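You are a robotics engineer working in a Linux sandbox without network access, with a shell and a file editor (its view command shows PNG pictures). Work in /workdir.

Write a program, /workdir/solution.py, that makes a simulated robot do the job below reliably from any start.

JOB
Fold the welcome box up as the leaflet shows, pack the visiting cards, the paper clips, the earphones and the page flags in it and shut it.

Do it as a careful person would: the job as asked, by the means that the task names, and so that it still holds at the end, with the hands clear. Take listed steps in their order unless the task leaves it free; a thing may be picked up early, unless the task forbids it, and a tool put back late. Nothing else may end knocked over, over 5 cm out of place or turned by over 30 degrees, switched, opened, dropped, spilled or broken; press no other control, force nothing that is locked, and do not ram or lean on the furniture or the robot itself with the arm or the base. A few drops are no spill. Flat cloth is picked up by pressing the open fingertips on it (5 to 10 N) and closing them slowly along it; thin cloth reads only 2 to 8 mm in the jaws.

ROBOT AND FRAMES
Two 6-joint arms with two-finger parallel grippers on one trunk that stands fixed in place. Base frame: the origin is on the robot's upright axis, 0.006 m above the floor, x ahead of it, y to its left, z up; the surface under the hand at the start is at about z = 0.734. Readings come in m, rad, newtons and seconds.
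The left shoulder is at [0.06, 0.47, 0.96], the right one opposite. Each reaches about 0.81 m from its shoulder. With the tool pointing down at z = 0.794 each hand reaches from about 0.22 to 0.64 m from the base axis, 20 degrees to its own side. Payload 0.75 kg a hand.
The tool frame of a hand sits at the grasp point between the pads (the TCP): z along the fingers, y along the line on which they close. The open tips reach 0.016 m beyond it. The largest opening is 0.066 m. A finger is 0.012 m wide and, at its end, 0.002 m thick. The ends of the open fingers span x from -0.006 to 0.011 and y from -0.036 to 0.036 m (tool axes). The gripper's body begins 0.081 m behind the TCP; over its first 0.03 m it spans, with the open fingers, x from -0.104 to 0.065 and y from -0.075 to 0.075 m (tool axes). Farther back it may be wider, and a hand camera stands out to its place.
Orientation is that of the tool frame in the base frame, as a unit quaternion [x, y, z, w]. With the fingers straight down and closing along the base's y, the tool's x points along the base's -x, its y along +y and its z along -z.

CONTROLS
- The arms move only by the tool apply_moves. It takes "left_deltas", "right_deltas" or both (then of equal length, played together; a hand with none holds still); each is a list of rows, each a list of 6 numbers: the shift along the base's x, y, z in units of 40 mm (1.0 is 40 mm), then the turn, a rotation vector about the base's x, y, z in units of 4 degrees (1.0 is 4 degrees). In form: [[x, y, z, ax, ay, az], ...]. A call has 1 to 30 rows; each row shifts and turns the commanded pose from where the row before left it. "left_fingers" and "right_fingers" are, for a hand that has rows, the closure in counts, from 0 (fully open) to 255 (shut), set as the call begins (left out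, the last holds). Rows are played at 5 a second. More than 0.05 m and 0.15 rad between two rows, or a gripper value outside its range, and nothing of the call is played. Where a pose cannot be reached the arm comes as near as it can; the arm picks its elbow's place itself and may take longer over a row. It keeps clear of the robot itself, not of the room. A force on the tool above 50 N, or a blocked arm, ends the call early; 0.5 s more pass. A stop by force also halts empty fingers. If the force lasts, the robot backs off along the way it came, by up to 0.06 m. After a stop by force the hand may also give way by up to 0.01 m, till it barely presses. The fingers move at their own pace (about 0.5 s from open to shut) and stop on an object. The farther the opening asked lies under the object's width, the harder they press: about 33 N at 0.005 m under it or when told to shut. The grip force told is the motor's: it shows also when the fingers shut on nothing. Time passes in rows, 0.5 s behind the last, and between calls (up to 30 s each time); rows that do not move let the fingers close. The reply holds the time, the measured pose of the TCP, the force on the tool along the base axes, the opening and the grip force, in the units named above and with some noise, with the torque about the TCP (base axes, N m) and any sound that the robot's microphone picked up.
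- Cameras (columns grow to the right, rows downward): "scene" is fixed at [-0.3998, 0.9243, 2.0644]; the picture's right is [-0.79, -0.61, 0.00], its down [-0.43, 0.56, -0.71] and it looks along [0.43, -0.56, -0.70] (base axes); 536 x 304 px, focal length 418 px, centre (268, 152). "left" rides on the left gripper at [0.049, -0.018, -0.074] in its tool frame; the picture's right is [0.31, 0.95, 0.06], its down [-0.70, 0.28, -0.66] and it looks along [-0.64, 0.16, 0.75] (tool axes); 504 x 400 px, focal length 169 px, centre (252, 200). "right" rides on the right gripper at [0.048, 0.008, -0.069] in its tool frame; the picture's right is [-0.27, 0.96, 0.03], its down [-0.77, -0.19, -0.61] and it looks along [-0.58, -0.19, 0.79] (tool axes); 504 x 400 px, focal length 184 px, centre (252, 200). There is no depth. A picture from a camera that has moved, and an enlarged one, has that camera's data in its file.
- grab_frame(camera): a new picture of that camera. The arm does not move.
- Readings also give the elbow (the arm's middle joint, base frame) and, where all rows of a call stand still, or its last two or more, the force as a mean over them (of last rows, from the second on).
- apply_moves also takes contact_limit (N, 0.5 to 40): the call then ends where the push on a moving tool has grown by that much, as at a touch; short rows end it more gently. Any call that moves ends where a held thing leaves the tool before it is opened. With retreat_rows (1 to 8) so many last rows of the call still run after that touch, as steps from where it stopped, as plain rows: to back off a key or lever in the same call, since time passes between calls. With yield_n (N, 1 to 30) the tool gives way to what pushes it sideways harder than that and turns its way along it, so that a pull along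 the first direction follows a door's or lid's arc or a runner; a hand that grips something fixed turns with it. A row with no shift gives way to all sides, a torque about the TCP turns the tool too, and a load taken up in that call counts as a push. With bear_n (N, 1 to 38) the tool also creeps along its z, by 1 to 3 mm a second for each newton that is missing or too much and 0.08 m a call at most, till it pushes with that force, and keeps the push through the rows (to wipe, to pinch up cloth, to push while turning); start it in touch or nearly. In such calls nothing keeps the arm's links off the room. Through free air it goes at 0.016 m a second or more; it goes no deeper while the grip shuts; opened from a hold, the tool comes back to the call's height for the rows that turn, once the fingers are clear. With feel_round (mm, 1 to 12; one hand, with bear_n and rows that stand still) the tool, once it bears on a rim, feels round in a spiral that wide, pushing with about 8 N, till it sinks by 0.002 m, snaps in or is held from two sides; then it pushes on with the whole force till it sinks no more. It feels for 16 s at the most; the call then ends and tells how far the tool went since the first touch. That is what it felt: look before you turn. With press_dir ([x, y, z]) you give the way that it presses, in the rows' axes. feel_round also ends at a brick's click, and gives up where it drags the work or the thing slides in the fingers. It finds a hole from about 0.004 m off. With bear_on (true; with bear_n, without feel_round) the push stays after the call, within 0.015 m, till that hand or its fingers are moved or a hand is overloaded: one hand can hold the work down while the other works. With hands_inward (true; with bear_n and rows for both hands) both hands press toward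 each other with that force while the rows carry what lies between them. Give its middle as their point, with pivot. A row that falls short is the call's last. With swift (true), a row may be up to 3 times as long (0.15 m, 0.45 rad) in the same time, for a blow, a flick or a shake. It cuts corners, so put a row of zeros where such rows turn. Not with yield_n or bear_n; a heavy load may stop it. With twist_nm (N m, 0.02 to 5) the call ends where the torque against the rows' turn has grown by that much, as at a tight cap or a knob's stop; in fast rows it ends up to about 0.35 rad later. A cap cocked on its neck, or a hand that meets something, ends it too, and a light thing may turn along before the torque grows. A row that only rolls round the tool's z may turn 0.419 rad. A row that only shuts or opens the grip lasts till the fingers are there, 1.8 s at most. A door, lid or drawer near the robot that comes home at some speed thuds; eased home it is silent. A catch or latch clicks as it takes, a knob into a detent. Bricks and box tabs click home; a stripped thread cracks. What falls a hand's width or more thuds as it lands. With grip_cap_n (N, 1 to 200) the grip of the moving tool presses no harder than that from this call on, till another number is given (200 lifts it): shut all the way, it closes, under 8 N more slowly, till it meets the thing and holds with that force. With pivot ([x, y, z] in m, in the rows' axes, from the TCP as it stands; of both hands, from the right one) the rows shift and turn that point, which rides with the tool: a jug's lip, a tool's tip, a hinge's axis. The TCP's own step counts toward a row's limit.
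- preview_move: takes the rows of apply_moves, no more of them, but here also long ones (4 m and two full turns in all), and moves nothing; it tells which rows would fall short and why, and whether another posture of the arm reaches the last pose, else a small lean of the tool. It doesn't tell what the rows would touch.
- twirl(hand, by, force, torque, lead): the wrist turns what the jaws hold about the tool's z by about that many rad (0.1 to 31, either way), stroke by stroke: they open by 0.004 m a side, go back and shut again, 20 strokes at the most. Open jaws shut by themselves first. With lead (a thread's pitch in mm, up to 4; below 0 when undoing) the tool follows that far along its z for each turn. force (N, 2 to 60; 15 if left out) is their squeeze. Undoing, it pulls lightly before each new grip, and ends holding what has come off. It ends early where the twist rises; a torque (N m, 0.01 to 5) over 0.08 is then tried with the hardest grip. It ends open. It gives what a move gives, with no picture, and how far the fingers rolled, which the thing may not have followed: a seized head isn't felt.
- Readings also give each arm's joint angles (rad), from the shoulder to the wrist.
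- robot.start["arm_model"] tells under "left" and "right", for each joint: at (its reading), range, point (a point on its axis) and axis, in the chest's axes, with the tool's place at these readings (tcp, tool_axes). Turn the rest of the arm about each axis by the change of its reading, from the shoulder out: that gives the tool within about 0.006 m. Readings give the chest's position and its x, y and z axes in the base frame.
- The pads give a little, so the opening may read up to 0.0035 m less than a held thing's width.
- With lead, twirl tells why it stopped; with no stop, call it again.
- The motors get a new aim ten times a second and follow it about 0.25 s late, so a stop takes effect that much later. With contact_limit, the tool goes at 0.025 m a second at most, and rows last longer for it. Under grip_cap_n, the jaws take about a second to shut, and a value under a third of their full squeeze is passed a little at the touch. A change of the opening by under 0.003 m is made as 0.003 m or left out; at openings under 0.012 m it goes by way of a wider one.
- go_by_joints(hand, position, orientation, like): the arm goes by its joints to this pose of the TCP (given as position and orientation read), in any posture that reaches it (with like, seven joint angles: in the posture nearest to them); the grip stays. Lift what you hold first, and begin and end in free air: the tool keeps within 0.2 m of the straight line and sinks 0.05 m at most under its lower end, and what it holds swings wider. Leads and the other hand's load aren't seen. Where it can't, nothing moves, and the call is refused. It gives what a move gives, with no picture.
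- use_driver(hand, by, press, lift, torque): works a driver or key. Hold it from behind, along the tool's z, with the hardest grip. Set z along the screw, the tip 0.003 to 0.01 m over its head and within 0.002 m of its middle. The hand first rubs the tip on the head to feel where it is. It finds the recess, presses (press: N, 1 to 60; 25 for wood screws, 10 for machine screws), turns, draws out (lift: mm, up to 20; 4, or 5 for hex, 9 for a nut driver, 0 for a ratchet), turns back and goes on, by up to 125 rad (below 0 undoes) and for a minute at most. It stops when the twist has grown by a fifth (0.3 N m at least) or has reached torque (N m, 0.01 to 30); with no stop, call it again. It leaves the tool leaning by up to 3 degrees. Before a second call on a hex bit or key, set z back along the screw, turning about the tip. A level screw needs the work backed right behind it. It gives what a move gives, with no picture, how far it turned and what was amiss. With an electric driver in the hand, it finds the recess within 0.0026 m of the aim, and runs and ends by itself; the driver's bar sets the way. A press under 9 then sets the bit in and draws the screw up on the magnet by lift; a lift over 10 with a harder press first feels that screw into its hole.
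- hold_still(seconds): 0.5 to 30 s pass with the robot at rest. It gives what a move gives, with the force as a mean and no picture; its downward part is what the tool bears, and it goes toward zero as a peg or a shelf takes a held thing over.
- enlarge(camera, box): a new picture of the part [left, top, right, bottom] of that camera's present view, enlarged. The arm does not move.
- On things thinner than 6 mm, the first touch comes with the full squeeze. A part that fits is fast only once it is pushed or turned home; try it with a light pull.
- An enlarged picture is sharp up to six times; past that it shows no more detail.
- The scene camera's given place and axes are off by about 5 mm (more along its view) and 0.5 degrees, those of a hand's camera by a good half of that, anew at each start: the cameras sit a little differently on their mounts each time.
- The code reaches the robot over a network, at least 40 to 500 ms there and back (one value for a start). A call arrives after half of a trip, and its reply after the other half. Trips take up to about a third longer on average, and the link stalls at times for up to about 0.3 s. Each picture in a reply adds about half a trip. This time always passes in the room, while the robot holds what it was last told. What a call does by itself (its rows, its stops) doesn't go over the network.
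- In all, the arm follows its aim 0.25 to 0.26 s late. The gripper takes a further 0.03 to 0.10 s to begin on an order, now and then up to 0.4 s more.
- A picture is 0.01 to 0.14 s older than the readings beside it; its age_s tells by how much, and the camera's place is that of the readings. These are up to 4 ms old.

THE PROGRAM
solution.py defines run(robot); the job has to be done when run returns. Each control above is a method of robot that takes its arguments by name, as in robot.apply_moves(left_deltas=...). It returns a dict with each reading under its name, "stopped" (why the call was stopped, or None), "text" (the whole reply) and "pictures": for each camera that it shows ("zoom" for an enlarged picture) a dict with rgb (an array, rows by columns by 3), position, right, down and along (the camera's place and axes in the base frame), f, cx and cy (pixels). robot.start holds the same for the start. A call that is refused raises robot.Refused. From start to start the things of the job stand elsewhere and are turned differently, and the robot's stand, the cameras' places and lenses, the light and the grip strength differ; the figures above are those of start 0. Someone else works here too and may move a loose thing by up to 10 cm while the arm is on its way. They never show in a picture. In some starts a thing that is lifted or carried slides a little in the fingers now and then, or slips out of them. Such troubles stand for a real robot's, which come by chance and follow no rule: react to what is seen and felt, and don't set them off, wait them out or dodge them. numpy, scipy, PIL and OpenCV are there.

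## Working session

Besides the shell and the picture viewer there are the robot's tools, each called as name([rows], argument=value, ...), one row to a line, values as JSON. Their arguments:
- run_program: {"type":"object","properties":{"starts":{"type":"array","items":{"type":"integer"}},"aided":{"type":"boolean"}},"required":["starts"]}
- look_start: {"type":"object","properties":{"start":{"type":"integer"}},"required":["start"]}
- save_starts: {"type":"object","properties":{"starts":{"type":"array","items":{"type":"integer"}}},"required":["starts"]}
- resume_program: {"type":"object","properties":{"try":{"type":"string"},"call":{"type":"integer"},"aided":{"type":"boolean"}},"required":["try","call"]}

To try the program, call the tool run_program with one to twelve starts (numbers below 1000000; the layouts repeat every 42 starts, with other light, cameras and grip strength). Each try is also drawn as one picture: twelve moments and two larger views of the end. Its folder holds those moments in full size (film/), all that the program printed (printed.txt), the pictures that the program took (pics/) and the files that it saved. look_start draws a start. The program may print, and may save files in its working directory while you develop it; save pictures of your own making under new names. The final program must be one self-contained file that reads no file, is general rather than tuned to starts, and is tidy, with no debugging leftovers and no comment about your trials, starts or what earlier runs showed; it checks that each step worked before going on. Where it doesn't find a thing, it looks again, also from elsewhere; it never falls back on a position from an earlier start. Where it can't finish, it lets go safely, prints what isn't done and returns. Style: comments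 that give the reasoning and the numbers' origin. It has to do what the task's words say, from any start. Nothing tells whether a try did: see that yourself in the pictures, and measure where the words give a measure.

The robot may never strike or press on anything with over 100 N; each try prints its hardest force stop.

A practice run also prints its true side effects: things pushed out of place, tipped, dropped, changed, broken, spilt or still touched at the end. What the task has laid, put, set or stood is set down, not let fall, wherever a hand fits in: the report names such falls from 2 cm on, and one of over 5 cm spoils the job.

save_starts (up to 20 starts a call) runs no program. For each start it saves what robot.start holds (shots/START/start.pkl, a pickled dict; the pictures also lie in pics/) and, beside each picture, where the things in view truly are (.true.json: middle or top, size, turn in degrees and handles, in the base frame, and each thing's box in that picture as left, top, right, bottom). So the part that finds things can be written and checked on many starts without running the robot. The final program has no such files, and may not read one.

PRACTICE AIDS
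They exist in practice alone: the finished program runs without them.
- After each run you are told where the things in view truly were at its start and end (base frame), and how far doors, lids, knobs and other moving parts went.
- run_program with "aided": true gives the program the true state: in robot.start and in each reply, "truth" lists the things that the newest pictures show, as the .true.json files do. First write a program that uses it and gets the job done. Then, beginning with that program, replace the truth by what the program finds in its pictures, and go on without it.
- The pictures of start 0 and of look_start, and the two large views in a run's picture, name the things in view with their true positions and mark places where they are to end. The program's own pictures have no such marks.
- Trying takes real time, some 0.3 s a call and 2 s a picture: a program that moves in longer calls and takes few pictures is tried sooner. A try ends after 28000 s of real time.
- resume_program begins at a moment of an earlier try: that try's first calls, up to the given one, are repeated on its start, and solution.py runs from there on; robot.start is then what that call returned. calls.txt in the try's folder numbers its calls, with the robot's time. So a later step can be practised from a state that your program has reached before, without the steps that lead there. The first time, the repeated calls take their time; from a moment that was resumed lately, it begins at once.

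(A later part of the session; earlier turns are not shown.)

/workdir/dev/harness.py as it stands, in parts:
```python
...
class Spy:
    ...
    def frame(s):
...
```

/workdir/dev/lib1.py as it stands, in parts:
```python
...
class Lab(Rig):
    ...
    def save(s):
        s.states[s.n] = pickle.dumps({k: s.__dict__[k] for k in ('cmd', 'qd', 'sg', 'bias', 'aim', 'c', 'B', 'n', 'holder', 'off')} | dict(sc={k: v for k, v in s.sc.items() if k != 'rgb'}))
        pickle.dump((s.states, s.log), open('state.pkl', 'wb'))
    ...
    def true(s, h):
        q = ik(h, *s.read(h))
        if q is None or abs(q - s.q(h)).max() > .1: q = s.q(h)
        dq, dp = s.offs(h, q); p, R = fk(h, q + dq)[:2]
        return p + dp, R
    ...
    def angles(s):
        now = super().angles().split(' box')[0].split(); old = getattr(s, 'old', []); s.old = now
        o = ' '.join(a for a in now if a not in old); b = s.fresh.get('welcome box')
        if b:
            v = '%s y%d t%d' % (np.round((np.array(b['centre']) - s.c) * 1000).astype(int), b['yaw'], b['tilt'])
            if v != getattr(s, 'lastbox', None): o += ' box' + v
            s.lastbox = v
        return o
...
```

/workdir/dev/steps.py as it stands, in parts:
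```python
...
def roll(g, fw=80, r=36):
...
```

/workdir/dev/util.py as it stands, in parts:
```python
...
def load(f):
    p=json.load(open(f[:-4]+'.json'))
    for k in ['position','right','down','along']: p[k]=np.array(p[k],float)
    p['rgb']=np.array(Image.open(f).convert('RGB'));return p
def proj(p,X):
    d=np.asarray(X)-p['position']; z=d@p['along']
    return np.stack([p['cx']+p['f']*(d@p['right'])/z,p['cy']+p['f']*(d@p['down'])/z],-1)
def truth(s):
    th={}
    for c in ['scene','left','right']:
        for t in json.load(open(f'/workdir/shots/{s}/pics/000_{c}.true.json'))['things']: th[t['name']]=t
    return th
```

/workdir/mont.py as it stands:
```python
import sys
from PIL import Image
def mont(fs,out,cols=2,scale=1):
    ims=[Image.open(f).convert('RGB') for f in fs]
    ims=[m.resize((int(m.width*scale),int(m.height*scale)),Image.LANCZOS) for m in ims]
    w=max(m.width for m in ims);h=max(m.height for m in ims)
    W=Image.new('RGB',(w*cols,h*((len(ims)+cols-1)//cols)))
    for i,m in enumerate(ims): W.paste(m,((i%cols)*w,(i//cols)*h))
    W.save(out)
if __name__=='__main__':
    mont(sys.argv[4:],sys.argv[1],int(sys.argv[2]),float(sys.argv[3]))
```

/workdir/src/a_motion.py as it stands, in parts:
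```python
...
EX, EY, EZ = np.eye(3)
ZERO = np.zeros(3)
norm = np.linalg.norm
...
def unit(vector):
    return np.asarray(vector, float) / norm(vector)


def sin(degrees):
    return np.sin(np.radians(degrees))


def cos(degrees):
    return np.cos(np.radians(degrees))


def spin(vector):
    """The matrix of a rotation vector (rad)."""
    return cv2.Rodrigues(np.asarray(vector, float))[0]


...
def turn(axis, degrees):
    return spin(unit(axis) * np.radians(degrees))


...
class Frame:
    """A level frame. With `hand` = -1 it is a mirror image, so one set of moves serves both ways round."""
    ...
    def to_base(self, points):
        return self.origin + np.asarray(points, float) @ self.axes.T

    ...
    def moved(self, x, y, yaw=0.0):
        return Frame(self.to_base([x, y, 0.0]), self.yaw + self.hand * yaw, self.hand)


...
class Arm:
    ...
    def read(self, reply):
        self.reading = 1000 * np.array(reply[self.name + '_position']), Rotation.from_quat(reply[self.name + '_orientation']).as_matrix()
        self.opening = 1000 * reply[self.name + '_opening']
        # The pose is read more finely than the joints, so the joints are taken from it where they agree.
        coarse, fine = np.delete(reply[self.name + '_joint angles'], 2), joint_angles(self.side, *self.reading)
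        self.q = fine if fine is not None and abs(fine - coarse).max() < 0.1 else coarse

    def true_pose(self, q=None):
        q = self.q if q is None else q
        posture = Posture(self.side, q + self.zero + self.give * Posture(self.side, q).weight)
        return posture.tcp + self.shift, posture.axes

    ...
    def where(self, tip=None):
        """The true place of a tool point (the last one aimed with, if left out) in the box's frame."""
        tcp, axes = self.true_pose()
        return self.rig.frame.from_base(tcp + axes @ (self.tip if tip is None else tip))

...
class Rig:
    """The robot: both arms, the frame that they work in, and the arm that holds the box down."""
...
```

```bash
cd /workdir
cat dev/calfit.py dev/calmodel.py dev/e_cal.py dev/util.py
```

```text
import sys;sys.path.insert(0,'dev')
from lib0 import *
from scipy.optimize import least_squares
from scipy.ndimage import gaussian_filter1d
from PIL import Image
HALF=[(0,-184.3),(30,-184.3),(32,-187.3),(62.5,-187.3),(65.5,-184.3),(81,-184.3),(84,-133),None,(90.2,-138),(123.5,-138),(133.8,-118),(133.8,-80),None,(135.8,-79),(135.8,79),None,(133.8,80),(133.8,114.7),(123.5,134.7),(90.2,134.7),None,(82.8,137.5),(90,139),(98,144.7),(107.3,154.6),(115.2,166.5),(123.3,183),(123.3,262),(83,278),None,(76.5,285.5),(65.2,325.5),(0,325.5)]
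def outline(step=4):
    P=[];N=[]
    for a,b in zip(HALF,HALF[1:]):
        if a is None or b is None: continue
        a=np.array(a,float);b=np.array(b,float);L=np.linalg.norm(b-a)
        if L<6: continue
        n=max(1,int((L-2)/step))
        for t in (np.arange(n)+.5)/n:
            p=a+(b-a)*t;d=(b-a)/L
            for s in (1,-1): P.append([s*p[0],p[1],0]);N.append([s*d[1],-d[0],0])
    return np.array(P)/1000,np.array(N)
OP,ON=outline()
def boxpose(th):
    loc={'lid':(0,207.2),'left lid wing':(-100.8,210.3),'right lid wing':(100.8,210.3),'lid flap':(0,303.6),'back wall':(0,106.1),'left back ear':(-111,105.7),'right back ear':(111,105.7),'left front ear':(-111,-107.5),'right front ear':(111,-107.5),'inner wall':(0,-161.8),'front wall':(0,-106.3),'wall top':(0,-134.2)}
    A=np.array([v for k,v in loc.items() if 'welcome box '+k in th])/1000;B=np.array([th['welcome box '+k]['centre'][:2] for k in loc if 'welcome box '+k in th])
    a=A-A.mean(0);b=B-B.mean(0);ang=np.arctan2((a[:,0]*b[:,1]-a[:,1]*b[:,0]).sum(),(a*b).sum())
    R=turn(EZ,np.degrees(ang));t=th['welcome box']
    return np.r_[B.mean(0)-R[:2,:2]@A.mean(0),(t['centre'][2]+sum(t['foot_top_z']))/3],R
def moved(pic,x):
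    R=Rot.from_rotvec(x[3:6]).as_matrix();q=dict(pic);q['position']=pic['position']+x[:3]
    for k in ['right','down','along']: q[k]=R@pic[k]
    return q
def edges(pic,P,N,L):
    im=pic['rgb'].astype(np.float32)
    uv=proj(pic,P);T=proj(pic,P+np.cross(EZ,N)*1e-3)-uv;T/=np.linalg.norm(T,axis=1)[:,None]
    n=np.c_[T[:,1],-T[:,0]];n*=np.sign((n*(proj(pic,P+N*1e-3)-uv)).sum(1))[:,None]
    s=np.arange(-L-4,L+4.1,.5)
    g=(uv[:,None]+n[:,None]*s[None,:,None]-.5).astype(np.float32)
    pr=sum(cv2.remap(im,(g[...,0]+k*T[:,:1]).astype(np.float32),(g[...,1]+k*T[:,1:]).astype(np.float32),cv2.INTER_LINEAR) for k in (-1,0,1))/3
    f=np.log((pr[...,0]+5)/(pr[...,2]+5));v=pr.max(-1)
    d=-gaussian_filter1d(f,2,axis=1,order=1)
    step=f[:,:-16]-f[:,16:];ok=(step>.2)&(v[:,:-16]>55)&(v[:,16:]>55)&(v[:,8:-8]>40)
    dd=d[:,8:-8]*ok*np.exp(-(s[8:-8]/L)**2/2);i=dd.argmax(1);r=np.arange(len(P));good=dd[r,i]>0.005
    i+=8;a,b,c=d[r,i-1],d[r,i],d[r,i+1];off=np.clip((a-c)/(2*(a-2*b+c)-1e-9),-1,1)
    good&=((P-pic['position'])@pic['along']>0.02)
    return good,uv+n*(s[i]+off*.5)[:,None],n
def fit(pic,c,R):
    P=OP@R.T+c;N=ON@R.T;x=np.zeros(6)
    for L in (30,20,14,10,6,4,3):
        g,m,n=edges(moved(pic,x),P,N,L)
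        if g.sum()<20: return None
        o=least_squares(lambda x:np.r_[((proj(moved(pic,x),P[g])-m[g])*n[g]).sum(1),x[:3]/.02*L/6,x[3:]/.15*L/6],x,loss='cauchy',f_scale=L/6);x=o.x
    res=o.fun[:-6];k=abs(res)<1.5
    return dict(x=x,n=k.sum(),rms=res[k].std(),sd=np.sqrt(np.diag(np.linalg.inv(o.jac.T@o.jac))),idx=np.where(g)[0][k],m=m[g][k],nn=n[g][k])
if __name__=='__main__':
  for run in sys.argv[1:]:
    D=pickle.load(open(run+'/cal.pkl','rb'));c,R=boxpose(D['th'])
    for i,d in enumerate(D['data']):
        o=d['fit']=fit(d['pic'],c,R)
        if o is None: continue
        h=d['h'];p=np.array(d['r'][h+'_position']);x=o['x'];Rt=Rot.from_quat(d['r'][h+'_orientation']).as_matrix()
        tcp=d['pic']['position']+x[:3]+Rot.from_rotvec(x[3:]).apply(p-d['pic']['position'])-p
        if i%2==0: print(h[0],o['n'],'%.2f'%o['rms'],'tcp',np.round(tcp*1000,1),'rot',np.round(np.degrees(x[3:]),1),'rot tool',np.round(np.degrees(x[3:]@Rt),1),'sd %.1f'%(o['sd'][:3].max()*1000))
    D['pose']=(c,R);pickle.dump(D,open(run+'/cal2.pkl','wb'))
import sys;sys.path.insert(0,'dev')
from calfit import *
def chain(h,q):
    """axes & points"""
    d=np.degrees(q);R1=turn(EZ,d[0]);S=np.array([.06,-.47,.96]);R2=R1@turn(EY,d[1]);E=S+R2@[.06,0,.3]
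    R3=R2@turn(EY,d[2]-90);W=E+R3@[.3,0,0];R4=R3@turn(EX,d[3]);R5=R4@turn(EY,d[4])
    ax=np.array([EZ,R1[:,1],R1[:,1],R3[:,0],R4[:,1],R5[:,0]]);pt=np.array([S,S,E,W,W,W]);T=W+.1997*R5[:,0]
    ms=[((S+E)/2,.8,1),(E+(W-E)*.45,1.1,2),(W+(T-W)*.42,.8,5)]
    tau=np.array([sum(np.cross(p-pt[j],-9.81*m*EZ)@ax[j] for p,m,k in ms if k>=j) for j in range(6)])
    if h=='left': ax=-ax@MIR;pt=pt@MIR
    return ax,pt,tau
for run in sys.argv[1:]:
    D=pickle.load(open(run+'/cal2.pkl','rb'));c,R=D['pose'];P=OP@R.T+c
    for h in HANDS:
        ds=[d for d in D['data'] if d['h']==h and d['fit']]
        rows=[]
        for d in ds:
            q=np.delete(d['r'][h+'_joint angles'],2);ax,pt,tau=chain(h,q);pic=d['pic'];C=pic['position'];f=d['fit']
            Rt=Rot.from_quat(d['r'][h+'_orientation']).as_matrix();T=np.array(d['r'][h+'_position'])
            tw=lambda a,p:np.r_[np.cross(a,C-p),a]
            J=np.array([tw(a,p) for a,p in zip(ax,pt)]).T
            sg=np.sign(ik(h,*d['cmd'])-q)
            B=dict(base=np.array([np.r_[e,0,0,0] for e in np.eye(3)]+[tw(e,c) for e in np.eye(3)]).T,
              baset=np.array([np.r_[e,0,0,0] for e in np.eye(3)]).T,
              tcprot=np.array([tw(e,T) for e in np.eye(3)]).T,
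              cam=np.array([np.r_[e,0,0,0] for e in Rt.T]+[tw(e,C) for e in Rt.T]).T,joint=J,sag=(J*tau)[:,1:5],gain=J*(q-[.9,.4,1.4,0,1.2,0]),lash=J*sg,gsign=(J*np.tanh(tau/.05))[:,3:5])
            res=lambda x:((proj(moved(pic,x),P[f['idx']])-f['m'])*f['nn']).sum(1)
            A=np.array([(res(f['x']+1e-5*e)-res(f['x']))/1e-5 for e in np.eye(6)]).T
            Tm=np.eye(6);Tm[:3,3:]=np.array([np.cross(e,T-C) for e in np.eye(3)]).T
            cov=Tm@np.linalg.inv(A.T@A)@Tm.T*.5**2+np.diag([.0005**2]*3+[.002**2]*3)
            rows.append((B,f['x'],Tm,np.linalg.cholesky(np.linalg.inv(cov)).T))
        for ks in [('base','cam'),('baset','tcprot','cam'),('joint','cam'),('joint','cam','baset'),('joint','cam','baset','sag'),('joint','cam','base','sag'),('joint','cam','baset','sag','lash'),('joint','cam','baset','sag','gain'),('joint','cam','baset','sag','gsign')]:
            M=[np.hstack([r[0][k] for k in ks]) for r in rows]
            A=np.vstack([r[3]@r[2]@m for r,m in zip(rows,M)]+[np.eye(M[0].shape[1])/.05]);b=np.concatenate([r[3]@r[2]@r[1] for r in rows]+[np.zeros(M[0].shape[1])])
            x=np.linalg.lstsq(A,b,rcond=None)[0];e=np.array([r[2]@(r[1]-m@x) for r,m in zip(rows,M)])
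            print(h,ks,'pos',np.round(e[:,:3].std(0)*1000,1),'rot',np.round(np.degrees(e[:,3:].std(0)),2))
            if ks[-1] in('lash',):
                i=0
                for k in ks: n=rows[0][0][k].shape[1];print('     ',k,np.round(x[i:i+n]*1000,1));i+=n
def run(robot):
    g = Rig(robot); rng = np.random.default_rng(1)
    for h in HANDS: print(g.q(h), ik(h, *g.read(h)))
    c = np.array(g.th['welcome box']['centre'])
    data = []
    park = {h: (np.array([.36, .40 * SIDE[h], 1.0]), tool(180)) for h in HANDS}
    g.move(left=[park['left']], right=[park['right']])
    for h in HANDS:
        k = 0
        while k < 22:
            p = c + [rng.uniform(-.12, .08), rng.uniform(-.1, .1) + .05 * SIDE[h], rng.uniform(.07, .2)]
            az = 180 - 45 * SIDE[h]
            R = tool(az + rng.uniform(-120, 120), rng.uniform(0, 40), az + rng.uniform(-120, 120))
            q = ik(h, p, R)
            if q is None or (q < LO + .25).any() or (q > HI - .15).any() or abs(q[3]) > 1.2 or q[4] < .4 or abs(q[5] - g.q(h)[5]) > 2.2 or abs(q[5])>2.2: continue
            g.move(**{h: [(p, R)]}); k += 1
            pic = g.grab(h)
            data.append(dict(h=h, r={a: b for a, b in g.r.items() if a not in ('pictures', 'text', 'truth')}, pic=pic, cmd=g.cmd[h]))
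        g.move(**{h: [(g.cmd[h][0] + [0, 0, .1], tool(az, 10, az)), park[h]]})
    pickle.dump(dict(data=data, th=g.th), open('cal.pkl', 'wb'))
import json,numpy as np,cv2
from PIL import Image
def load(f):
    p=json.load(open(f[:-4]+'.json'))
    for k in ['position','right','down','along']: p[k]=np.array(p[k],float)
    p['rgb']=np.array(Image.open(f).convert('RGB'));return p
def proj(p,X):
    d=np.asarray(X)-p['position']; z=d@p['along']
    return np.stack([p['cx']+p['f']*(d@p['right'])/z,p['cy']+p['f']*(d@p['down'])/z],-1)
def truth(s):
    th={}
    for c in ['scene','left','right']:
        for t in json.load(open(f'/workdir/shots/{s}/pics/000_{c}.true.json'))['things']: th[t['name']]=t
    return th
```

```bash
cd /workdir && python3 mont.py pics/m.png 4 0.72 $(for i in $(seq 0 19); do echo shots/$i/pics/000_scene.png; done)
```

```text
(no output)
```

View /workdir/pics/m.png

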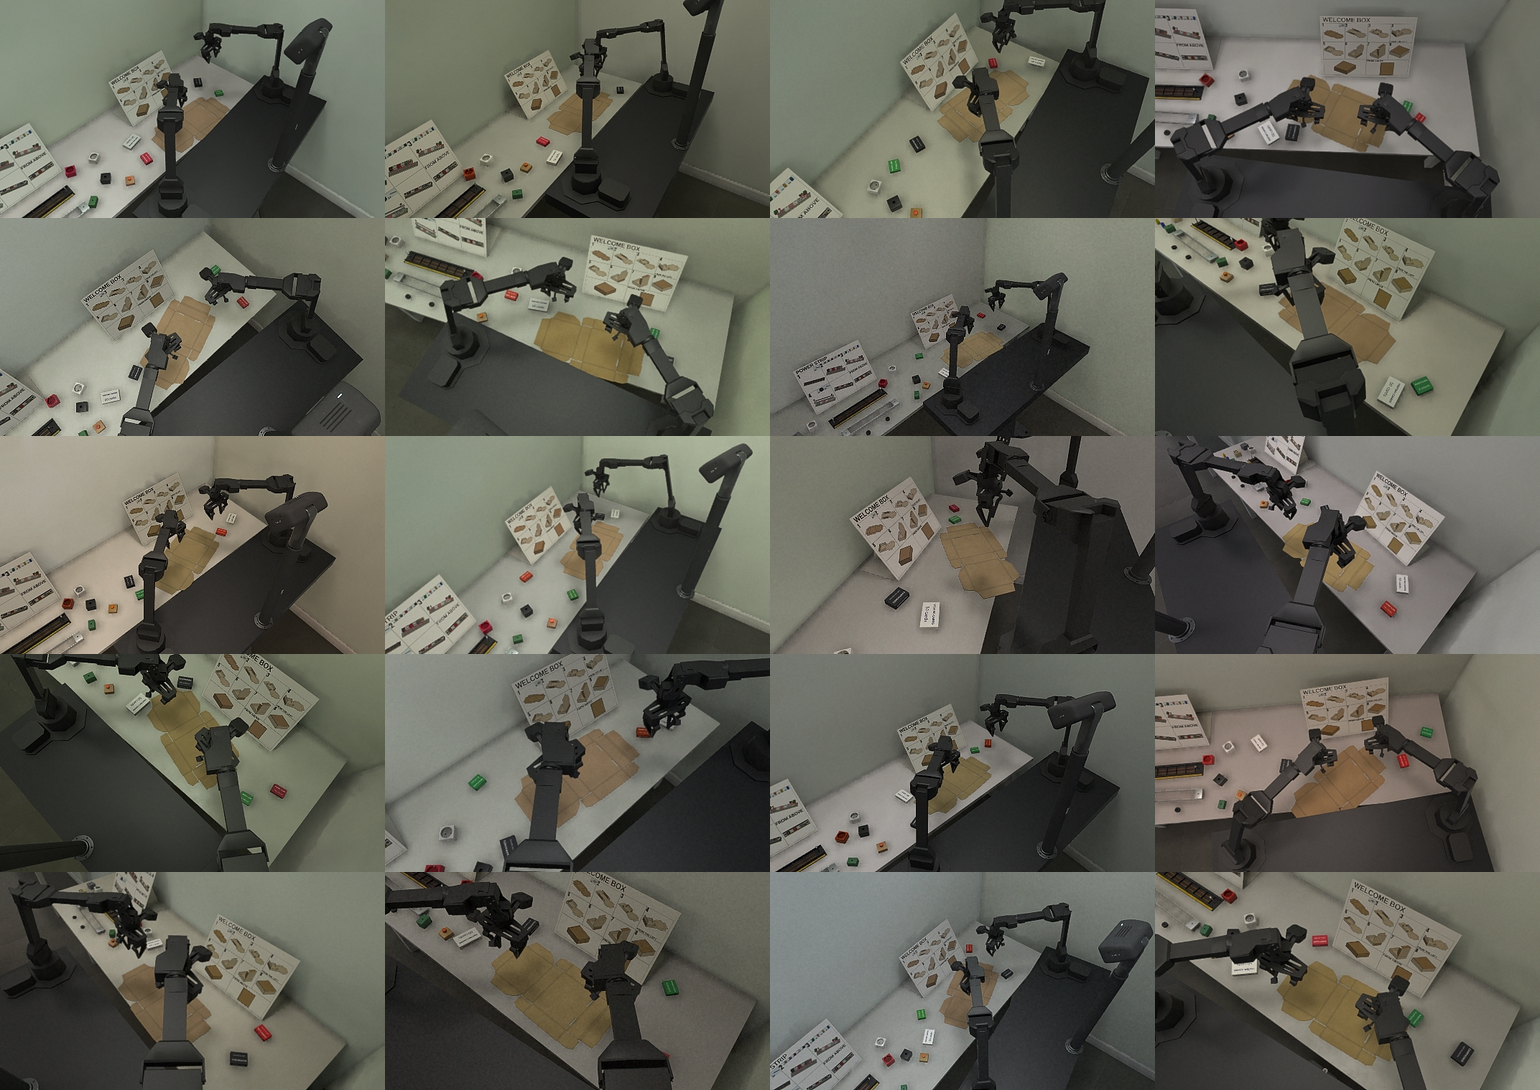

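```bash
cd /workdir && cat dev/env.py | head -40; cat > dev/lay.py <<'E'
import sys;sys.path.insert(0,'dev')
from util import *
HALF=np.array([(0,-184.3),(81,-184.3),(84,-133),(90.2,-138),(123.5,-138),(133.8,-118),(135.8,-79),(135.8,79),(133.8,114.7),(123.5,134.7),(82.8,137.5),(107.3,154.6),(123.3,183),(123.3,262),(76.5,285.5),(65.2,325.5),(0,325.5)])
O=np.vstack([HALF,HALF[::-1]*[-1,1]])
R=lambda a:np.array([[np.cos(np.radians(a)),np.sin(np.radians(a))],[-np.sin(np.radians(a)),np.cos(np.radians(a))]])
T=[]
for s in range(20):
    th=truth(s);im=np.full((210,390,3),255,np.uint8);px=lambda P:np.c_[195-P[:,1]/3.2,260-P[:,0]/3.2].astype(np.int32)
    b=th['welcome box'];a=th['welcome box lid' if 'welcome box lid' in th else 'welcome box back wall']['axis'];yaw=np.degrees(np.arctan2(a[1],a[0]))
    cv2.fillPoly(im,[px(O@R(yaw)+np.array(b['centre'][:2])*1000)],(220,180,120))
    cv2.polylines(im,[px(O@R(0 if abs(yaw)<90 else 180)+[396,0])],True,(0,0,255))
    for n,t in th.items():
        if 'size' in t and 'centre' in t and n!='welcome box':
            c={'visiting cards':(170,170,255),'paper clips':(255,0,0),'earphones':(0,0,0),'page flags':(0,170,0)}.get(n,(150,150,150))
            cv2.fillPoly(im,[px((np.array([[1,1],[1,-1],[-1,-1],[-1,1]])*t['size'][:2]/2@R(t['yaw'])+t['centre'][:2])*1000)],c)
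    cv2.putText(im,'%d: %d,%d %d'%(s,b['centre'][0]*1000,b['centre'][1]*1000,yaw),(3,203),0,.45,(0,0,0));im[-1]=0;im[:,-1]=0;T.append(im)
Image.fromarray(np.vstack([np.hstack(T[i:i+4]) for i in range(0,20,4)])).save('pics/m.png')
print(th['welcome box leaflet'])
E
python3 dev/lay.py
```

```text
import sys,glob;sys.path.insert(0,'/workdir/dev')
STATE=None
exec(open('/workdir/dev/lib0.py').read()+open('/workdir/dev/lib1.py').read())Traceback (most recent call last):
  File "/workdir/dev/lay.py", line 18, in <module>
    print(th['welcome box leaflet'])
          ~~^^^^^^^^^^^^^^^^^^^^^^^
KeyError: 'welcome box leaflet'
```

View /workdir/pics/m.png

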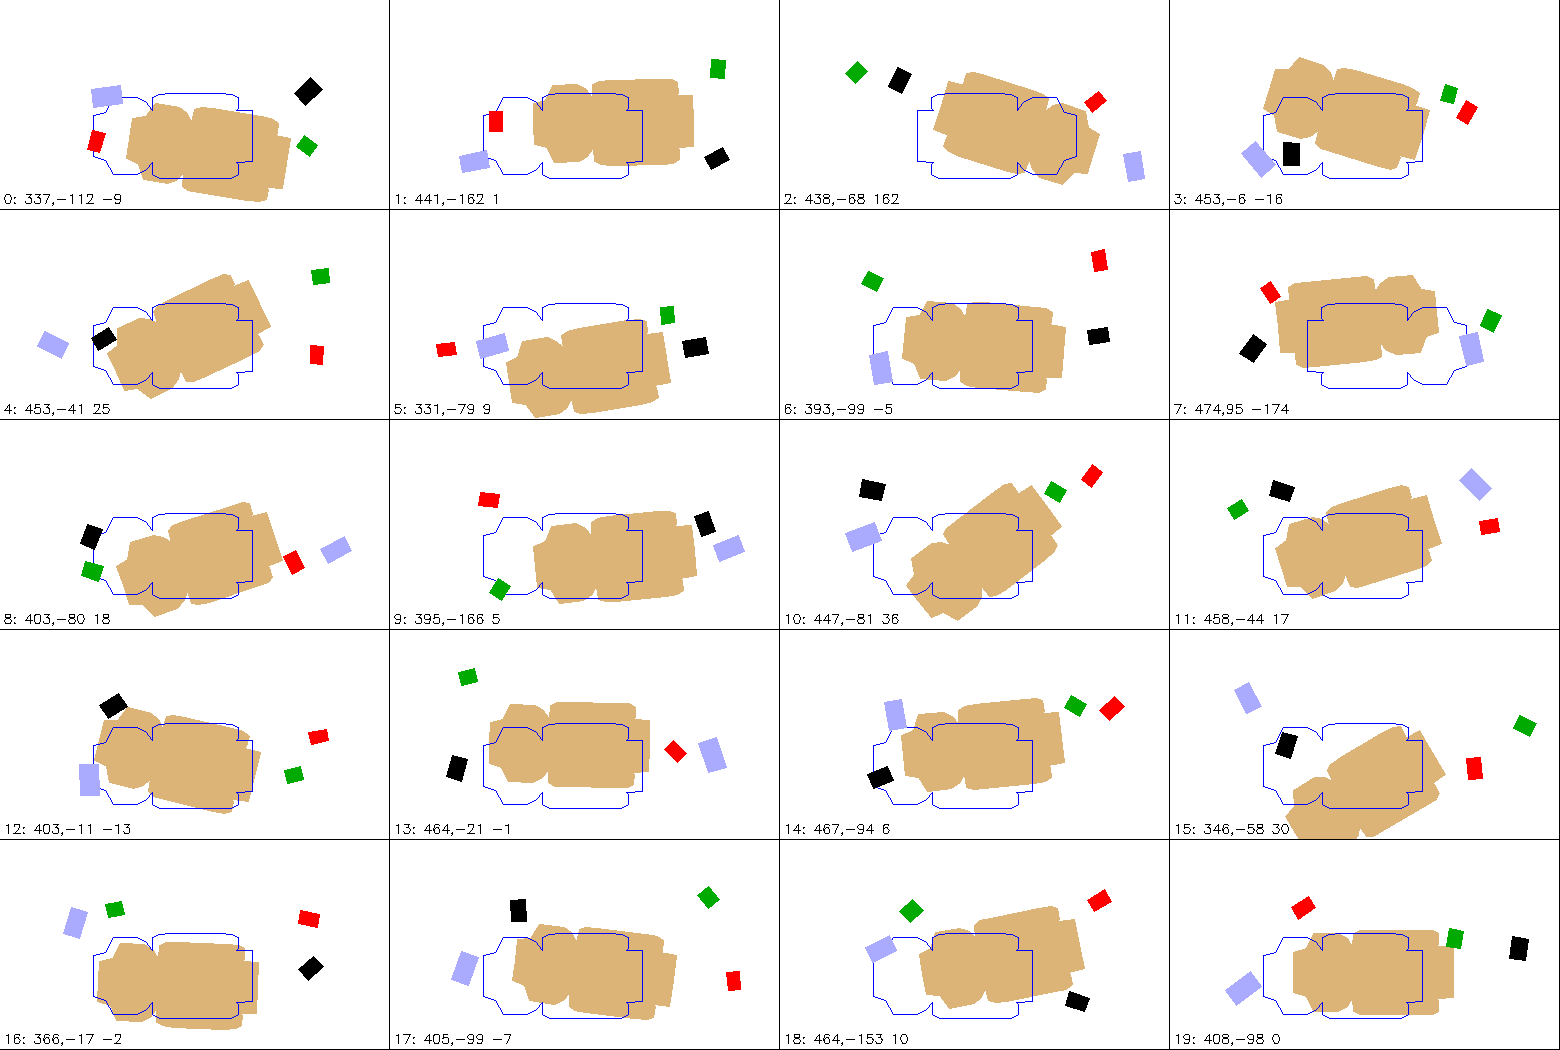

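```bash
cd /workdir && cat > dev/col.py <<'E'
import sys;sys.path.insert(0,'dev')
from util import *
np.set_printoptions(precision=2,suppress=True,linewidth=200)
R=lambda a:np.array([[np.cos(np.radians(a)),np.sin(np.radians(a)),0],[-np.sin(np.radians(a)),np.cos(np.radians(a)),0],[0,0,1]])
G=np.array([(x,y,.5) for x in np.linspace(-.42,.42,9) for y in np.linspace(-.42,.42,9)])
out={}
def samp(p,X,dark=35):
    uv=proj(p,X).astype(int);h,w=p['rgb'].shape[:2];k=(uv>=0).all(1)&(uv[:,0]<w)&(uv[:,1]<h)&((X-p['position'])@p['along']>0)
    c=p['rgb'][uv[k,1],uv[k,0]].astype(float)+3;c=c[c.max(1)>dark]
    if len(c)<.5*len(X): return None
    return np.log(np.median(c,0))
F=lambda c:np.array([c[0]-c[1],c[1]-c[2],c[1]])
for s in range(20):
    th=truth(s);b=th['welcome box']
    for cam in ('scene','left','right'):
        p=load(f'shots/{s}/pics/000_{cam}.png');vis={t['name'] for t in json.load(open(f'shots/{s}/pics/000_{cam}.true.json'))['things']}
        ring=lambda t:np.array([(np.cos(a)*.075,np.sin(a)*.075,-.01) for a in np.linspace(0,6.28,40)])+t['centre']
        ts=[samp(p,ring(th[n]),60) for n in ('visiting cards','paper clips','earphones','page flags') if n in th];ts=[t for t in ts if t is not None]
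        if not ts: continue
        T=np.median(ts,0);out.setdefault(('table',cam=='scene'),[]).append(F(T))
        im=np.log(p['rgb'].reshape(-1,3)+3.);v=im.min(1);W=np.median(im[v>np.percentile(v,75)],0);out.setdefault(('white est',cam=='scene'),[]).append(F(W-T))
        for n in ('welcome box','visiting cards','paper clips','earphones','page flags'):
            if n in vis:
                c=samp(p,G*th[n]['size']@R(th[n]['yaw'])+th[n]['centre'],0 if n=='earphones' else 58)
                if c is not None: out.setdefault((n,cam=='scene'),[]).append(F(c-T))
for k in sorted(out): a=np.array(out[k]);print(k,len(a),'RG',np.percentile(a[:,0],[0,10,90,100]),'GB',np.percentile(a[:,1],[0,10,90,100]),'G',np.percentile(a[:,2],[0,10,90,100]))
E
python3 dev/col.py; python3 mont.py pics/m.png 4 0.75 $(for i in 1 6 12 15; do echo shots/$i/pics/000_left.png shots/$i/pics/000_right.png; done)
```

```text
('earphones', False) 25 RG [-0.08 -0.04  0.01  0.02] GB [-0.15 -0.11 -0.    0.05] G [-1.34 -1.23 -0.04  0.24]
('earphones', True) 20 RG [-0.05 -0.03  0.01  0.02] GB [-0.13 -0.1  -0.03  0.04] G [-1.63 -1.35 -0.76 -0.42]
('page flags', False) 20 RG [-0.9  -0.76 -0.01  0.01] GB [0.01 0.02 0.59 0.63] G [-0.45 -0.41 -0.07  0.01]
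('page flags', True) 19 RG [-0.81 -0.75 -0.27 -0.  ] GB [-0.05  0.18  0.52  0.53] G [-0.49 -0.43 -0.06 -0.02]
('paper clips', False) 17 RG [0.   0.08 1.16 1.5 ] GB [-0.37 -0.16  0.28  0.56] G [-1.54 -1.15 -0.11 -0.05]
('paper clips', True) 19 RG [-0.01  0.06  1.18  1.23] GB [-0.2  -0.18  0.1   0.42] G [-1.37 -1.2  -0.16 -0.14]
('table', False) 40 RG [-0.07 -0.04  0.1   0.15] GB [0.01 0.02 0.16 0.21] G [4.62 4.71 5.05 5.19]
('table', True) 20 RG [-0.04 -0.02  0.06  0.12] GB [0.02 0.03 0.16 0.18] G [4.63 4.77 5.01 5.09]
('visiting cards', False) 19 RG [-0.07 -0.05  0.    0.01] GB [-0.05 -0.04  0.    0.01] G [-0.14 -0.08  0.28  0.43]
('visiting cards', True) 19 RG [-0.04 -0.03  0.    0.01] GB [-0.06 -0.04  0.02  0.03] G [-0.07  0.05  0.48  0.5 ]
('welcome box', False) 38 RG [0.09 0.11 0.17 0.21] GB [0.16 0.2  0.34 0.46] G [-0.4  -0.34  0.04  0.15]
('welcome box', True) 19 RG [-0.02  0.    0.17  0.18] GB [-0.09 -0.02  0.37  0.38] G [-0.56 -0.5  -0.1   0.01]
('white est', False) 40 RG [-0.07 -0.04  0.01  0.02] GB [-0.03 -0.02  0.01  0.03] G [-0.05  0.    0.14  0.26]
('white est', True) 20 RG [-0.05 -0.04  0.01  0.02] GB [-0.02 -0.02  0.02  0.03] G [0.   0.02 0.13 0.21]
```

View /workdir/pics/m.png

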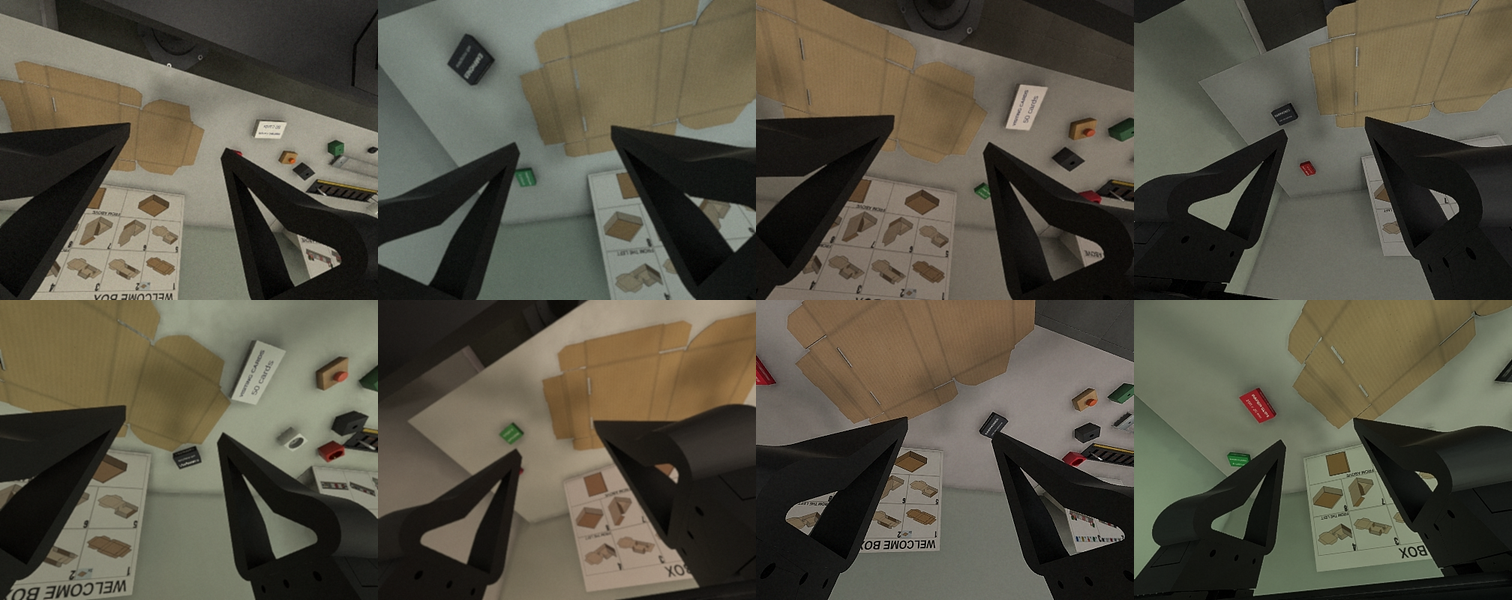

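```bash
cd /workdir && cat > src/b_vision.py <<'E'


# ======================================================================== the blank
# The box's frame: origin on the table under the middle of the base, +y toward the lid, +x away from the robot.

CARD = 3.0      # thickness
# A panel of the flat blank hangs on `parent` by a crease that lies `crease` mm out along `out`.
# The outlines are measured from pictures of the blank, rectified to the table.
Panel = namedtuple('Panel', 'parent out crease outline')


def both_halves(*half):
    return [*half, *[(-x, y) for x, y in half[::-1]]]


def blank():
    panels = {
        'base': Panel(None, EY, 0.0, both_halves((86.5, -81.6), (86.5, 81.5))),
        'front wall': Panel('base', -EY, 81.6, both_halves((88.5, -130.9), (88.5, -81.6))),
        'wall top': Panel('front wall', -EY, 130.9, both_halves((84.0, -137.4), (84.0, -130.9))),
        'inner wall': Panel('wall top', -EY, 137.4, both_halves((81.0, -184.3), (84.0, -137.4))),
        'back wall': Panel('base', EY, 81.5, both_halves((86.7, 81.5), (86.7, 130.6))),
        'lid': Panel('back wall', EY, 130.6, both_halves((82.8, 130.6), (82.8, 283.5))),
        'flap': Panel('lid', EY, 283.5, both_halves((77.0, 283.5), (65.2, 325.5)))}
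    paired = {
        'side': Panel('base', EX, 86.5, [(86.5, -79), (135.8, -79), (135.8, 79), (86.5, 79)]),
        'front ear': Panel('side', -EY, 78.0, [(90.2, -78), (90.2, -138), (123.5, -138), (133.8, -118), (133.8, -78)]),
        'back ear': Panel('side', EY, 78.0, [(90.2, 78), (90.2, 134.7), (123.5, 134.7), (133.8, 114.7), (133.8, 78)]),
        'tab': Panel('inner wall', -EY, 184.3, [(30, -184.3), (32, -187.3), (62.5, -187.3), (65.5, -184.3)]),
        'wing': Panel('lid', EX, 82.0, [(82, 137.5), (90, 139), (98, 144.7), (107.3, 154.6), (115.2, 166.5),
                                        (123.3, 183), (123.3, 262), (82, 278.4)])}
    for name, (parent, out, crease, outline) in paired.items():
        for side in (1, -1):      # far and near
            panels[name, side] = Panel((parent, side) if parent in paired else parent, out * [side, 1, 1], crease,
                                       [(side * x, y) for x, y in outline])
    return {name: panel._replace(outline=np.pad(panel.outline, ((0, 0), (0, 1)))) for name, panel in panels.items()}


def rim_of(outline, step=5.0):
    """Points along a convex outline, and the way out of it at each."""
    points, normals = [], []
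    for a, b in zip(outline, np.roll(outline, -1, axis=0)):
        count, normal = int(norm(b - a) / step), unit(np.cross(b - a, EZ))
        points += [a + (b - a) * (i + 0.5) / count for i in range(count)]
        normals += [normal * np.sign(normal @ (a - outline.mean(0)))] * count
    return np.array(points), np.array(normals)


def face_of(outline, step=15.0):
    """A grid of points inside an outline."""
    grid = [(x, y, 0.0) for x in np.arange(-135 + step / 2, 135, step) for y in np.arange(-178, 325, step)]
    return np.reshape([p for p in grid if cv2.pointPolygonTest(np.float32(outline[:, :2]), p[:2], False) > 0], (-1, 3))


BLANK = blank()
RIMS = {name: rim_of(panel.outline) for name, panel in BLANK.items()}
FACES = {name: face_of(panel.outline) for name, panel in BLANK.items()}


def folded(angles, points):
    """Where each panel's points get to when the creases are bent by `angles`; z counts from the card's middle."""
    poses = {None: (np.eye(3), CARD / 2 * EZ)}
    for name, panel in BLANK.items():
        axes, origin = poses[panel.parent]
        if angles.get(name):
            bend, pivot = turn(np.cross(panel.out, EZ), angles[name]), panel.crease * panel.out
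            axes, origin = axes @ bend, origin + axes @ (pivot - bend @ pivot)
        poses[name] = axes, origin
    return np.concatenate([own @ poses[name][0].T + poses[name][1] for name, own in points.items()], axis=-2)


# ======================================================================== seeing

def white_of(picture):
    """A camera's colour cast: the table and the walls are nearly grey, and they are the palest things in view."""
    colours = picture['rgb'].reshape(-1, 3) + 3.0
    white = np.median(colours[colours.min(1) >= np.percentile(colours.min(1), 75)], axis=0)
    return white / white[1]


class View:
    """A picture, freed of its colour cast, and the true place of its camera."""

    def __init__(self, picture, white, arm=None):
        self.colour = cv2.GaussianBlur(np.float32((picture['rgb'] + 3.0) / white), (0, 0), 0.7)
        self.colour /= np.percentile(self.colour[..., 0], 85)       # the table, or the card, comes to about 1
        self.focal, self.centre = picture['f'], np.array([picture['cx'], picture['cy']]) - 0.5
        self.place, self.axes = 1000 * np.array(picture['position']), np.transpose([picture[k] for k in ('right', 'down', 'along')])
        self.arm = arm
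        if arm:
            tcp, axes = arm.reading
            self.q, self.mount = arm.q, ((self.place - tcp) @ axes, axes.T @ self.axes)
            self.correct()

    def correct(self):
        tcp, axes = self.arm.true_pose(self.q)
        self.place, self.axes = tcp + axes @ (self.mount[0] + self.arm.seat[:3]), axes @ spin(self.arm.seat[3:]) @ self.mount[1]

    def depth(self, points):
        return (points - self.place) @ self.axes[:, 2]

    def pixels(self, points):
        seen = (points - self.place) @ self.axes
        return self.centre + self.focal * seen[..., :2] / np.maximum(seen[..., 2:], 1.0)

    def card(self):
        """+1 where the picture shows brown card, -1 where it shows something else, 0 where it is dark (an arm)."""
        red, green, blue = np.log(cv2.GaussianBlur(self.colour, (0, 0), 1.0)).transpose(2, 0, 1)
        # Against the table, the card has 9 to 21 % more red than green and 16 to 46 % more green than blue.
        brown = (red - blue > 0.17) & (red - green > 0.03) & (red - green < 0.4)
        return np.float32(np.where(brown, 1.0 * (red > -1.0), -1.0 * (red > -0.75)))


def sample(image, pixels):
    """The image at a 2-D array of pixels; 0 outside it."""
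    return cv2.remap(image, np.float32(np.clip(pixels, -9, 9999)), None, cv2.INTER_LINEAR)


def search(score, middle, span, count=4000):
    """The best place within middle +- span, by ever finer random trials round the best so far."""
    rng, span = np.random.default_rng(0), np.array(span, float)
    trials = middle + span * rng.uniform(-1, 1, (count, len(span)))
    jitter = span / count ** (1 / len(span))
    for kept in (40, 20, 10):
        best = trials[np.argsort(-score(trials))[:kept]]
        trials = np.vstack([best, best.repeat(1000 // kept, axis=0) + jitter * rng.normal(size=(1000, len(span)))])
        trials, jitter = np.clip(trials, middle - span, middle + span), jitter / 2
    scores = score(trials)
    return trials[scores.argmax()], scores.max()


def placed(points, poses):
    """Points (or one set for each pose) laid at each of some level poses (x, y, yaw)."""
    x, y, yaw = poses.T[:3, :, None]
    u, v, z = np.moveaxis(points, -1, 0)
    return np.stack(np.broadcast_arrays(x + cos(yaw) * u - sin(yaw) * v, y + sin(yaw) * u + cos(yaw) * v, z), axis=-1)


def locate_box(views, frame, angles, span, count=4000):
    """Roughly, the frame in which the box covers most card and least else, and the net share that is card."""
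    points, masks = folded(angles, FACES), [view.card() for view in views]

    def score(poses):
        laid = frame.to_base(placed(points, poses))
        return sum(sample(mask, view.pixels(laid)).mean(1) for view, mask in zip(views, masks)) / len(views)

    pose, share = search(score, ZERO, span, count)
    return frame.moved(*pose), share


def card_edges(view, rim, reach):
    """Looks across the box's expected silhouette for the step from card to table.

    `rim` holds each rim point on the card's upper and lower face, a little along the edge and a little inward.
    Gives which points were found, on which face, where in the picture, and the picture's way across the edge.
    """
    upper, lower, ahead, inward = view.pixels(rim)
    along = (ahead - upper) / np.maximum(norm(ahead - upper, axis=1), 1e-9)[:, None]
    across = along[:, ::-1] * [1, -1]
    across *= np.sign(((upper - inward) * across).sum(1))[:, None]
    face = (((lower - upper) * across).sum(1) > 0).astype(int)
    expected, in_front = np.where(face[:, None], lower, upper), view.depth(rim[0]) > 30
    covered, first = np.zeros(view.colour.shape[:2], np.float32), 0
    for points, _ in RIMS.values():
        own = np.flatnonzero(in_front[first:first + len(points)]) + first
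        first += len(points)
        if len(own):
            cv2.fillConvexPoly(covered, cv2.convexHull(np.int32(np.round(np.vstack([upper[own], lower[own]])))), 1.0)
    free = np.flatnonzero(in_front & (sample(covered, (expected + 2.5 * across)[None])[0] < 0.5))
    # Profiles in half pixels, with 3 pixels more at each end to judge the colours on both sides.
    reach = np.clip(reach * view.focal / view.depth(rim[0, free]), 2, 40)[:, None]
    offsets = np.arange(-43, 43.1, 0.5)
    profile = sum(sample(view.colour, (expected + k * along)[free, None] + offsets[:, None] * across[free, None]) for k in (-1, 0, 1)) / 3
    brown, light = np.log((profile[..., 0] + 0.01) / (profile[..., 2] + 0.01)), ndimage.minimum_filter1d(profile[..., 0], 13)
    slope = -ndimage.gaussian_filter1d(brown, 1.5, order=1)
    inside, outside = np.roll(brown, 6, axis=1), np.roll(brown, -6, axis=1)
    fitting = (inside - outside > 0.15) & (inside > 0.17) & (inside < 1.0) & (abs(outside) < 0.2) & (light > 0.33) & (abs(offsets) <= reach)
    merit = slope * fitting * np.exp(-0.5 * (offsets / reach) ** 2)
    rows = np.flatnonzero(merit.max(1) > 0.005)
    peak, found = merit[rows].argmax(1), free[rows]
    before, top, after = (slope[rows, peak + k] for k in (-1, 0, 1))
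    offset = offsets[peak] + 0.5 * np.clip((before - after) / (2 * (before - 2 * top + after) - 1e-9), -1, 1)
    return found, face[found], expected[found] + offset[:, None] * across[found], across[found]


# The rim points as card_edges() wants them.
RIM_MARKS = {name: np.array([points + CARD / 2 * EZ, points - CARD / 2 * EZ, points + CARD / 2 * EZ + np.cross(EZ, normals),
                             points + CARD / 2 * EZ - normals]) for name, (points, normals) in RIMS.items()}
Fit = namedtuple('Fit', 'shift swing angles covariance points share')


def fit_box(view, frame, angles, spread, loose=(), reaches=(12, 8, 5, 3, 2)):
    """Fits the box's silhouette to a picture: its shift and turn (rad) in `frame`, and the `loose` creases.

    `spread` is how far each of these may be expected to be off.
    """
    spread = np.array(spread, float)

    def bent(x):
        return {**angles, **{name: angles.get(name, 0) + more for name, more in zip(loose, x[6:])}}

    def rim(x):
        return frame.to_base(folded(bent(x), RIM_MARKS) @ spin(x[3:6]).T + x[:3])

    x = np.zeros(len(spread))
    for reach in reaches:
        found, face, seen, across = card_edges(view, rim(x), reach)
        scale = view.depth(rim(x)[0, found]) / view.focal

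        def misses(x):
            return ((view.pixels(rim(x)[face, found]) - seen) * across).sum(1) * scale

        slopes = np.transpose([(misses(x + step) - misses(x)) / step.sum() for step in np.diag(spread / 1000)])
        for _ in range(3):      # Gauss-Newton steps in which far-off points count for little
            miss = misses(x)
            weighted = slopes.T / ((reach / 4) ** 2 + miss ** 2)
            covariance = np.linalg.inv(weighted @ slopes + np.diag(spread ** -2))
            x = x - covariance @ (weighted @ miss + x / spread ** 2)
    near = abs(misses(x)) < 1.5
    return Fit(x[:3], x[3:6], bent(x), covariance, near.sum(), near.sum() / max(len(near), 1))
E
cat > dev/env.py <<'E'
import sys,glob,pickle,json,time;sys.path.insert(0,'/workdir/dev')
exec(''.join(open(f).read() for f in sorted(glob.glob('/workdir/src/*.py'))))
from PIL import Image
from util import truth
np.set_printoptions(precision=1,suppress=True,linewidth=200)
def true_frame(th):
    loc={'lid':(0,207.2),'left lid wing':(-100.8,210.3),'right lid wing':(100.8,210.3),'lid flap':(0,303.6),'back wall':(0,106.1),'left back ear':(-111,105.7),'right back ear':(111,105.7),'left front ear':(-111,-107.5),'right front ear':(111,-107.5),'inner wall':(0,-161.8),'front wall':(0,-106.3),'wall top':(0,-134.2)}
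    A=np.array([v for k,v in loc.items() if 'welcome box '+k in th]);B=1000*np.array([th['welcome box '+k]['centre'][:2] for k in loc if 'welcome box '+k in th])
    a=A-A.mean(0);b=B-B.mean(0);ang=np.degrees(np.arctan2((a[:,0]*b[:,1]-a[:,1]*b[:,0]).sum(),(a*b).sum()));t=th['welcome box']
    return Frame(np.r_[B.mean(0)-turn(EZ,ang)[:2,:2]@A.mean(0),1000*(t['centre'][2]+sum(t['foot_top_z']))/3-1.5],ang)
def overlay(view,*sets,k=1):
    im=cv2.resize(np.uint8(np.clip(view.colour*170,0,255)),None,fx=k,fy=k)
    for P,c in zip(sets,[(0,0,255),(255,0,0),(0,255,0)]):
        for u,v in (view.pixels(P)[view.depth(P)>10]+.5)*k-.5:
            if abs(u)+abs(v)<5000: cv2.circle(im,(int(round(u)),int(round(v))),1,c,-1)
    return im
def sheet(ims,cols,scale=1,f='pics/m.png'):
    h=max(i.shape[0] for i in ims);w=max(i.shape[1] for i in ims);ims=[np.pad(i,((0,h-i.shape[0]),(0,w-i.shape[1]),(0,0))) for i in ims];ims+=[ims[0]*0]*(-len(ims)%cols)
    Image.fromarray(cv2.resize(np.vstack([np.hstack(ims[i:i+cols]) for i in range(0,len(ims),cols)]),None,fx=scale,fy=scale,interpolation=cv2.INTER_AREA)).save('/workdir/'+f)
E
sed -i 's/^Panel = namedtuple(.Panel., .hinge out length.)/Leaf = namedtuple("Leaf", "hinge out length")/; s/Panel(/Leaf(/g' src/c_fold.py
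cat > dev/t1.py <<'E'
exec(open('dev/env.py').read())
class Rb: pass
for s in range(20):
    r=Rb();r.start=pickle.load(open(f'shots/{s}/start.pkl','rb'));rig=Rig(r);P=r.start['pictures'];t=time.time()
    V=[View(P['scene'],white_of(P['scene']))]+[View(P[a.name],white_of(P[a.name]),a) for a in rig.arms]
    f,sh=locate_box(V,Frame([400,0,740]),{},(150,250,180),12000);T=true_frame(truth(s))
    o=''
    for v in V[1:]:
        g,_=locate_box([v],f,{},(50,50,10),1000);q=fit_box(v,g,{},(20,20,20,.1,.1,.1),reaches=(25,16,12,8,5,3,2));o+=' | %d %.2f %s'%(q.points,q.share,np.degrees(q.swing))
    print(s,(f.origin-T.origin),'%.1f %.2f'%((f.yaw-T.yaw+180)%360-180,sh),o,'%.1fs'%(time.time()-t))
E
python3 dev/t1.py
```

```text
0 [-3.5  4.7  6.8] -0.7 0.57  | 168 0.99 [-0.3 -0.4  0.9] | 115 0.95 [ 4.4  3.7 -0. ] 2.1s
1 [ -1.6 -12.8  -9.2] -1.5 0.76  | 219 0.95 [-0.1 -2.5  1.4] | 183 0.93 [-0.6 -0.4  0.4] 1.7s
2 [15.3 -9.8  1.8] 0.5 0.67  | 147 0.92 [-3.3  2.3  2.7] | 265 0.94 [4.9 3.1 1.1] 1.6s
3 [ 8.1  2.6 -5.2] -0.8 0.70  | 227 0.97 [1.4 0.3 2.8] | 222 0.94 [-3.2 -0.3 -1.5] 1.5s
4 [ 7.8 22.5 -2.8] -1.8 0.63  | 231 0.92 [ 2.4 -2.4  1.4] | 108 0.87 [6.2 2.7 7.6] 1.7s
5 [-5.8 -7.2  3.8] -1.0 0.75  | 139 0.99 [ 1.3 -0.1  0.1] | 199 0.90 [-2.3  0.8 -0.4] 1.8s
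6 [ 0.8  3.2 -1.8] 1.8 0.80  | 173 0.93 [ 1.1 -0.7  1.8] | 153 0.90 [-2.6 -2.  -0.7] 1.7s
7 [13.2 -4.6 -9.8] 0.5 0.62  | 165 0.94 [ 1.9  0.4 -1. ] | 232 0.96 [-0.2  0.6 -1.2] 1.6s
8 [11.6 -4.3 -7.2] -1.8 0.85  | 237 0.93 [ 0.1 -1.6  0. ] | 244 0.86 [-1.1  0.5 -0.6] 1.5s
9 [-3.6 -4.1 -7.8] -4.5 0.57  | 242 0.96 [ 0.2 -2.7  0.5] | 115 0.97 [-4.3  0.4 -1.9] 1.7s
10 [ 9.7 -2.3 -3.2] 3.2 0.77  | 106 0.85 [-3.1  1.8  1.7] | 163 0.91 [ 1.  -1.   0.1] 1.7s
11 [-18.6  -2.4  -4.8] 4.5 0.63  | 129 0.83 [-4.2  5.4 -0.4] | 148 0.83 [3.7 2.3 1.9] 1.6s
12 [ 1.4 10.3 -1.8] 1.1 0.67  | 150 0.98 [-3.1  0.8 -3.4] | 177 0.91 [ 0.9  1.8 -0.4] 1.6s
13 [ 2.4 -7.1  3.8] 2.2 0.76  | 229 0.95 [-1.4 -0.2  0.9] | 236 0.93 [-2.8 -1.2 -1.5] 1.7s
14 [ 0.3 -1.8  8.2] -1.3 0.70  | 242 0.92 [-0.  -0.1  0.2] | 147 0.87 [0.8 0.3 0.9] 1.8s
15 [-3.4 -3.7  6.8] -0.9 0.64  | 161 0.87 [-0.9  1.3  0.2] | 136 0.91 [-0.   0.3 -1.3] 1.8s
16 [ 1.3 11.9 -7.8] -1.2 0.66  | 207 0.88 [ 0.9 -0.   0.7] | 195 0.77 [-2.9 -1.4 -0.8] 1.7s
17 [-4.6 10.3  5.8] -0.3 0.81  | 238 0.97 [ 1.9  1.1 -0.1] | 107 0.93 [3.1 2.8 9. ] 1.6s
18 [ 1.1 -7.8  5.2] -0.4 0.66  | 225 0.92 [-0.7 -1.1  0.4] | 230 0.92 [-1.6  0.  -1.2] 1.6s
19 [ 7.4 -8.4 -3.2] -1.0 0.79  | 240 0.94 [-0.6 -3.7  1. ] | 118 0.91 [-1.4 -0.1  2.1] 1.7s
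```

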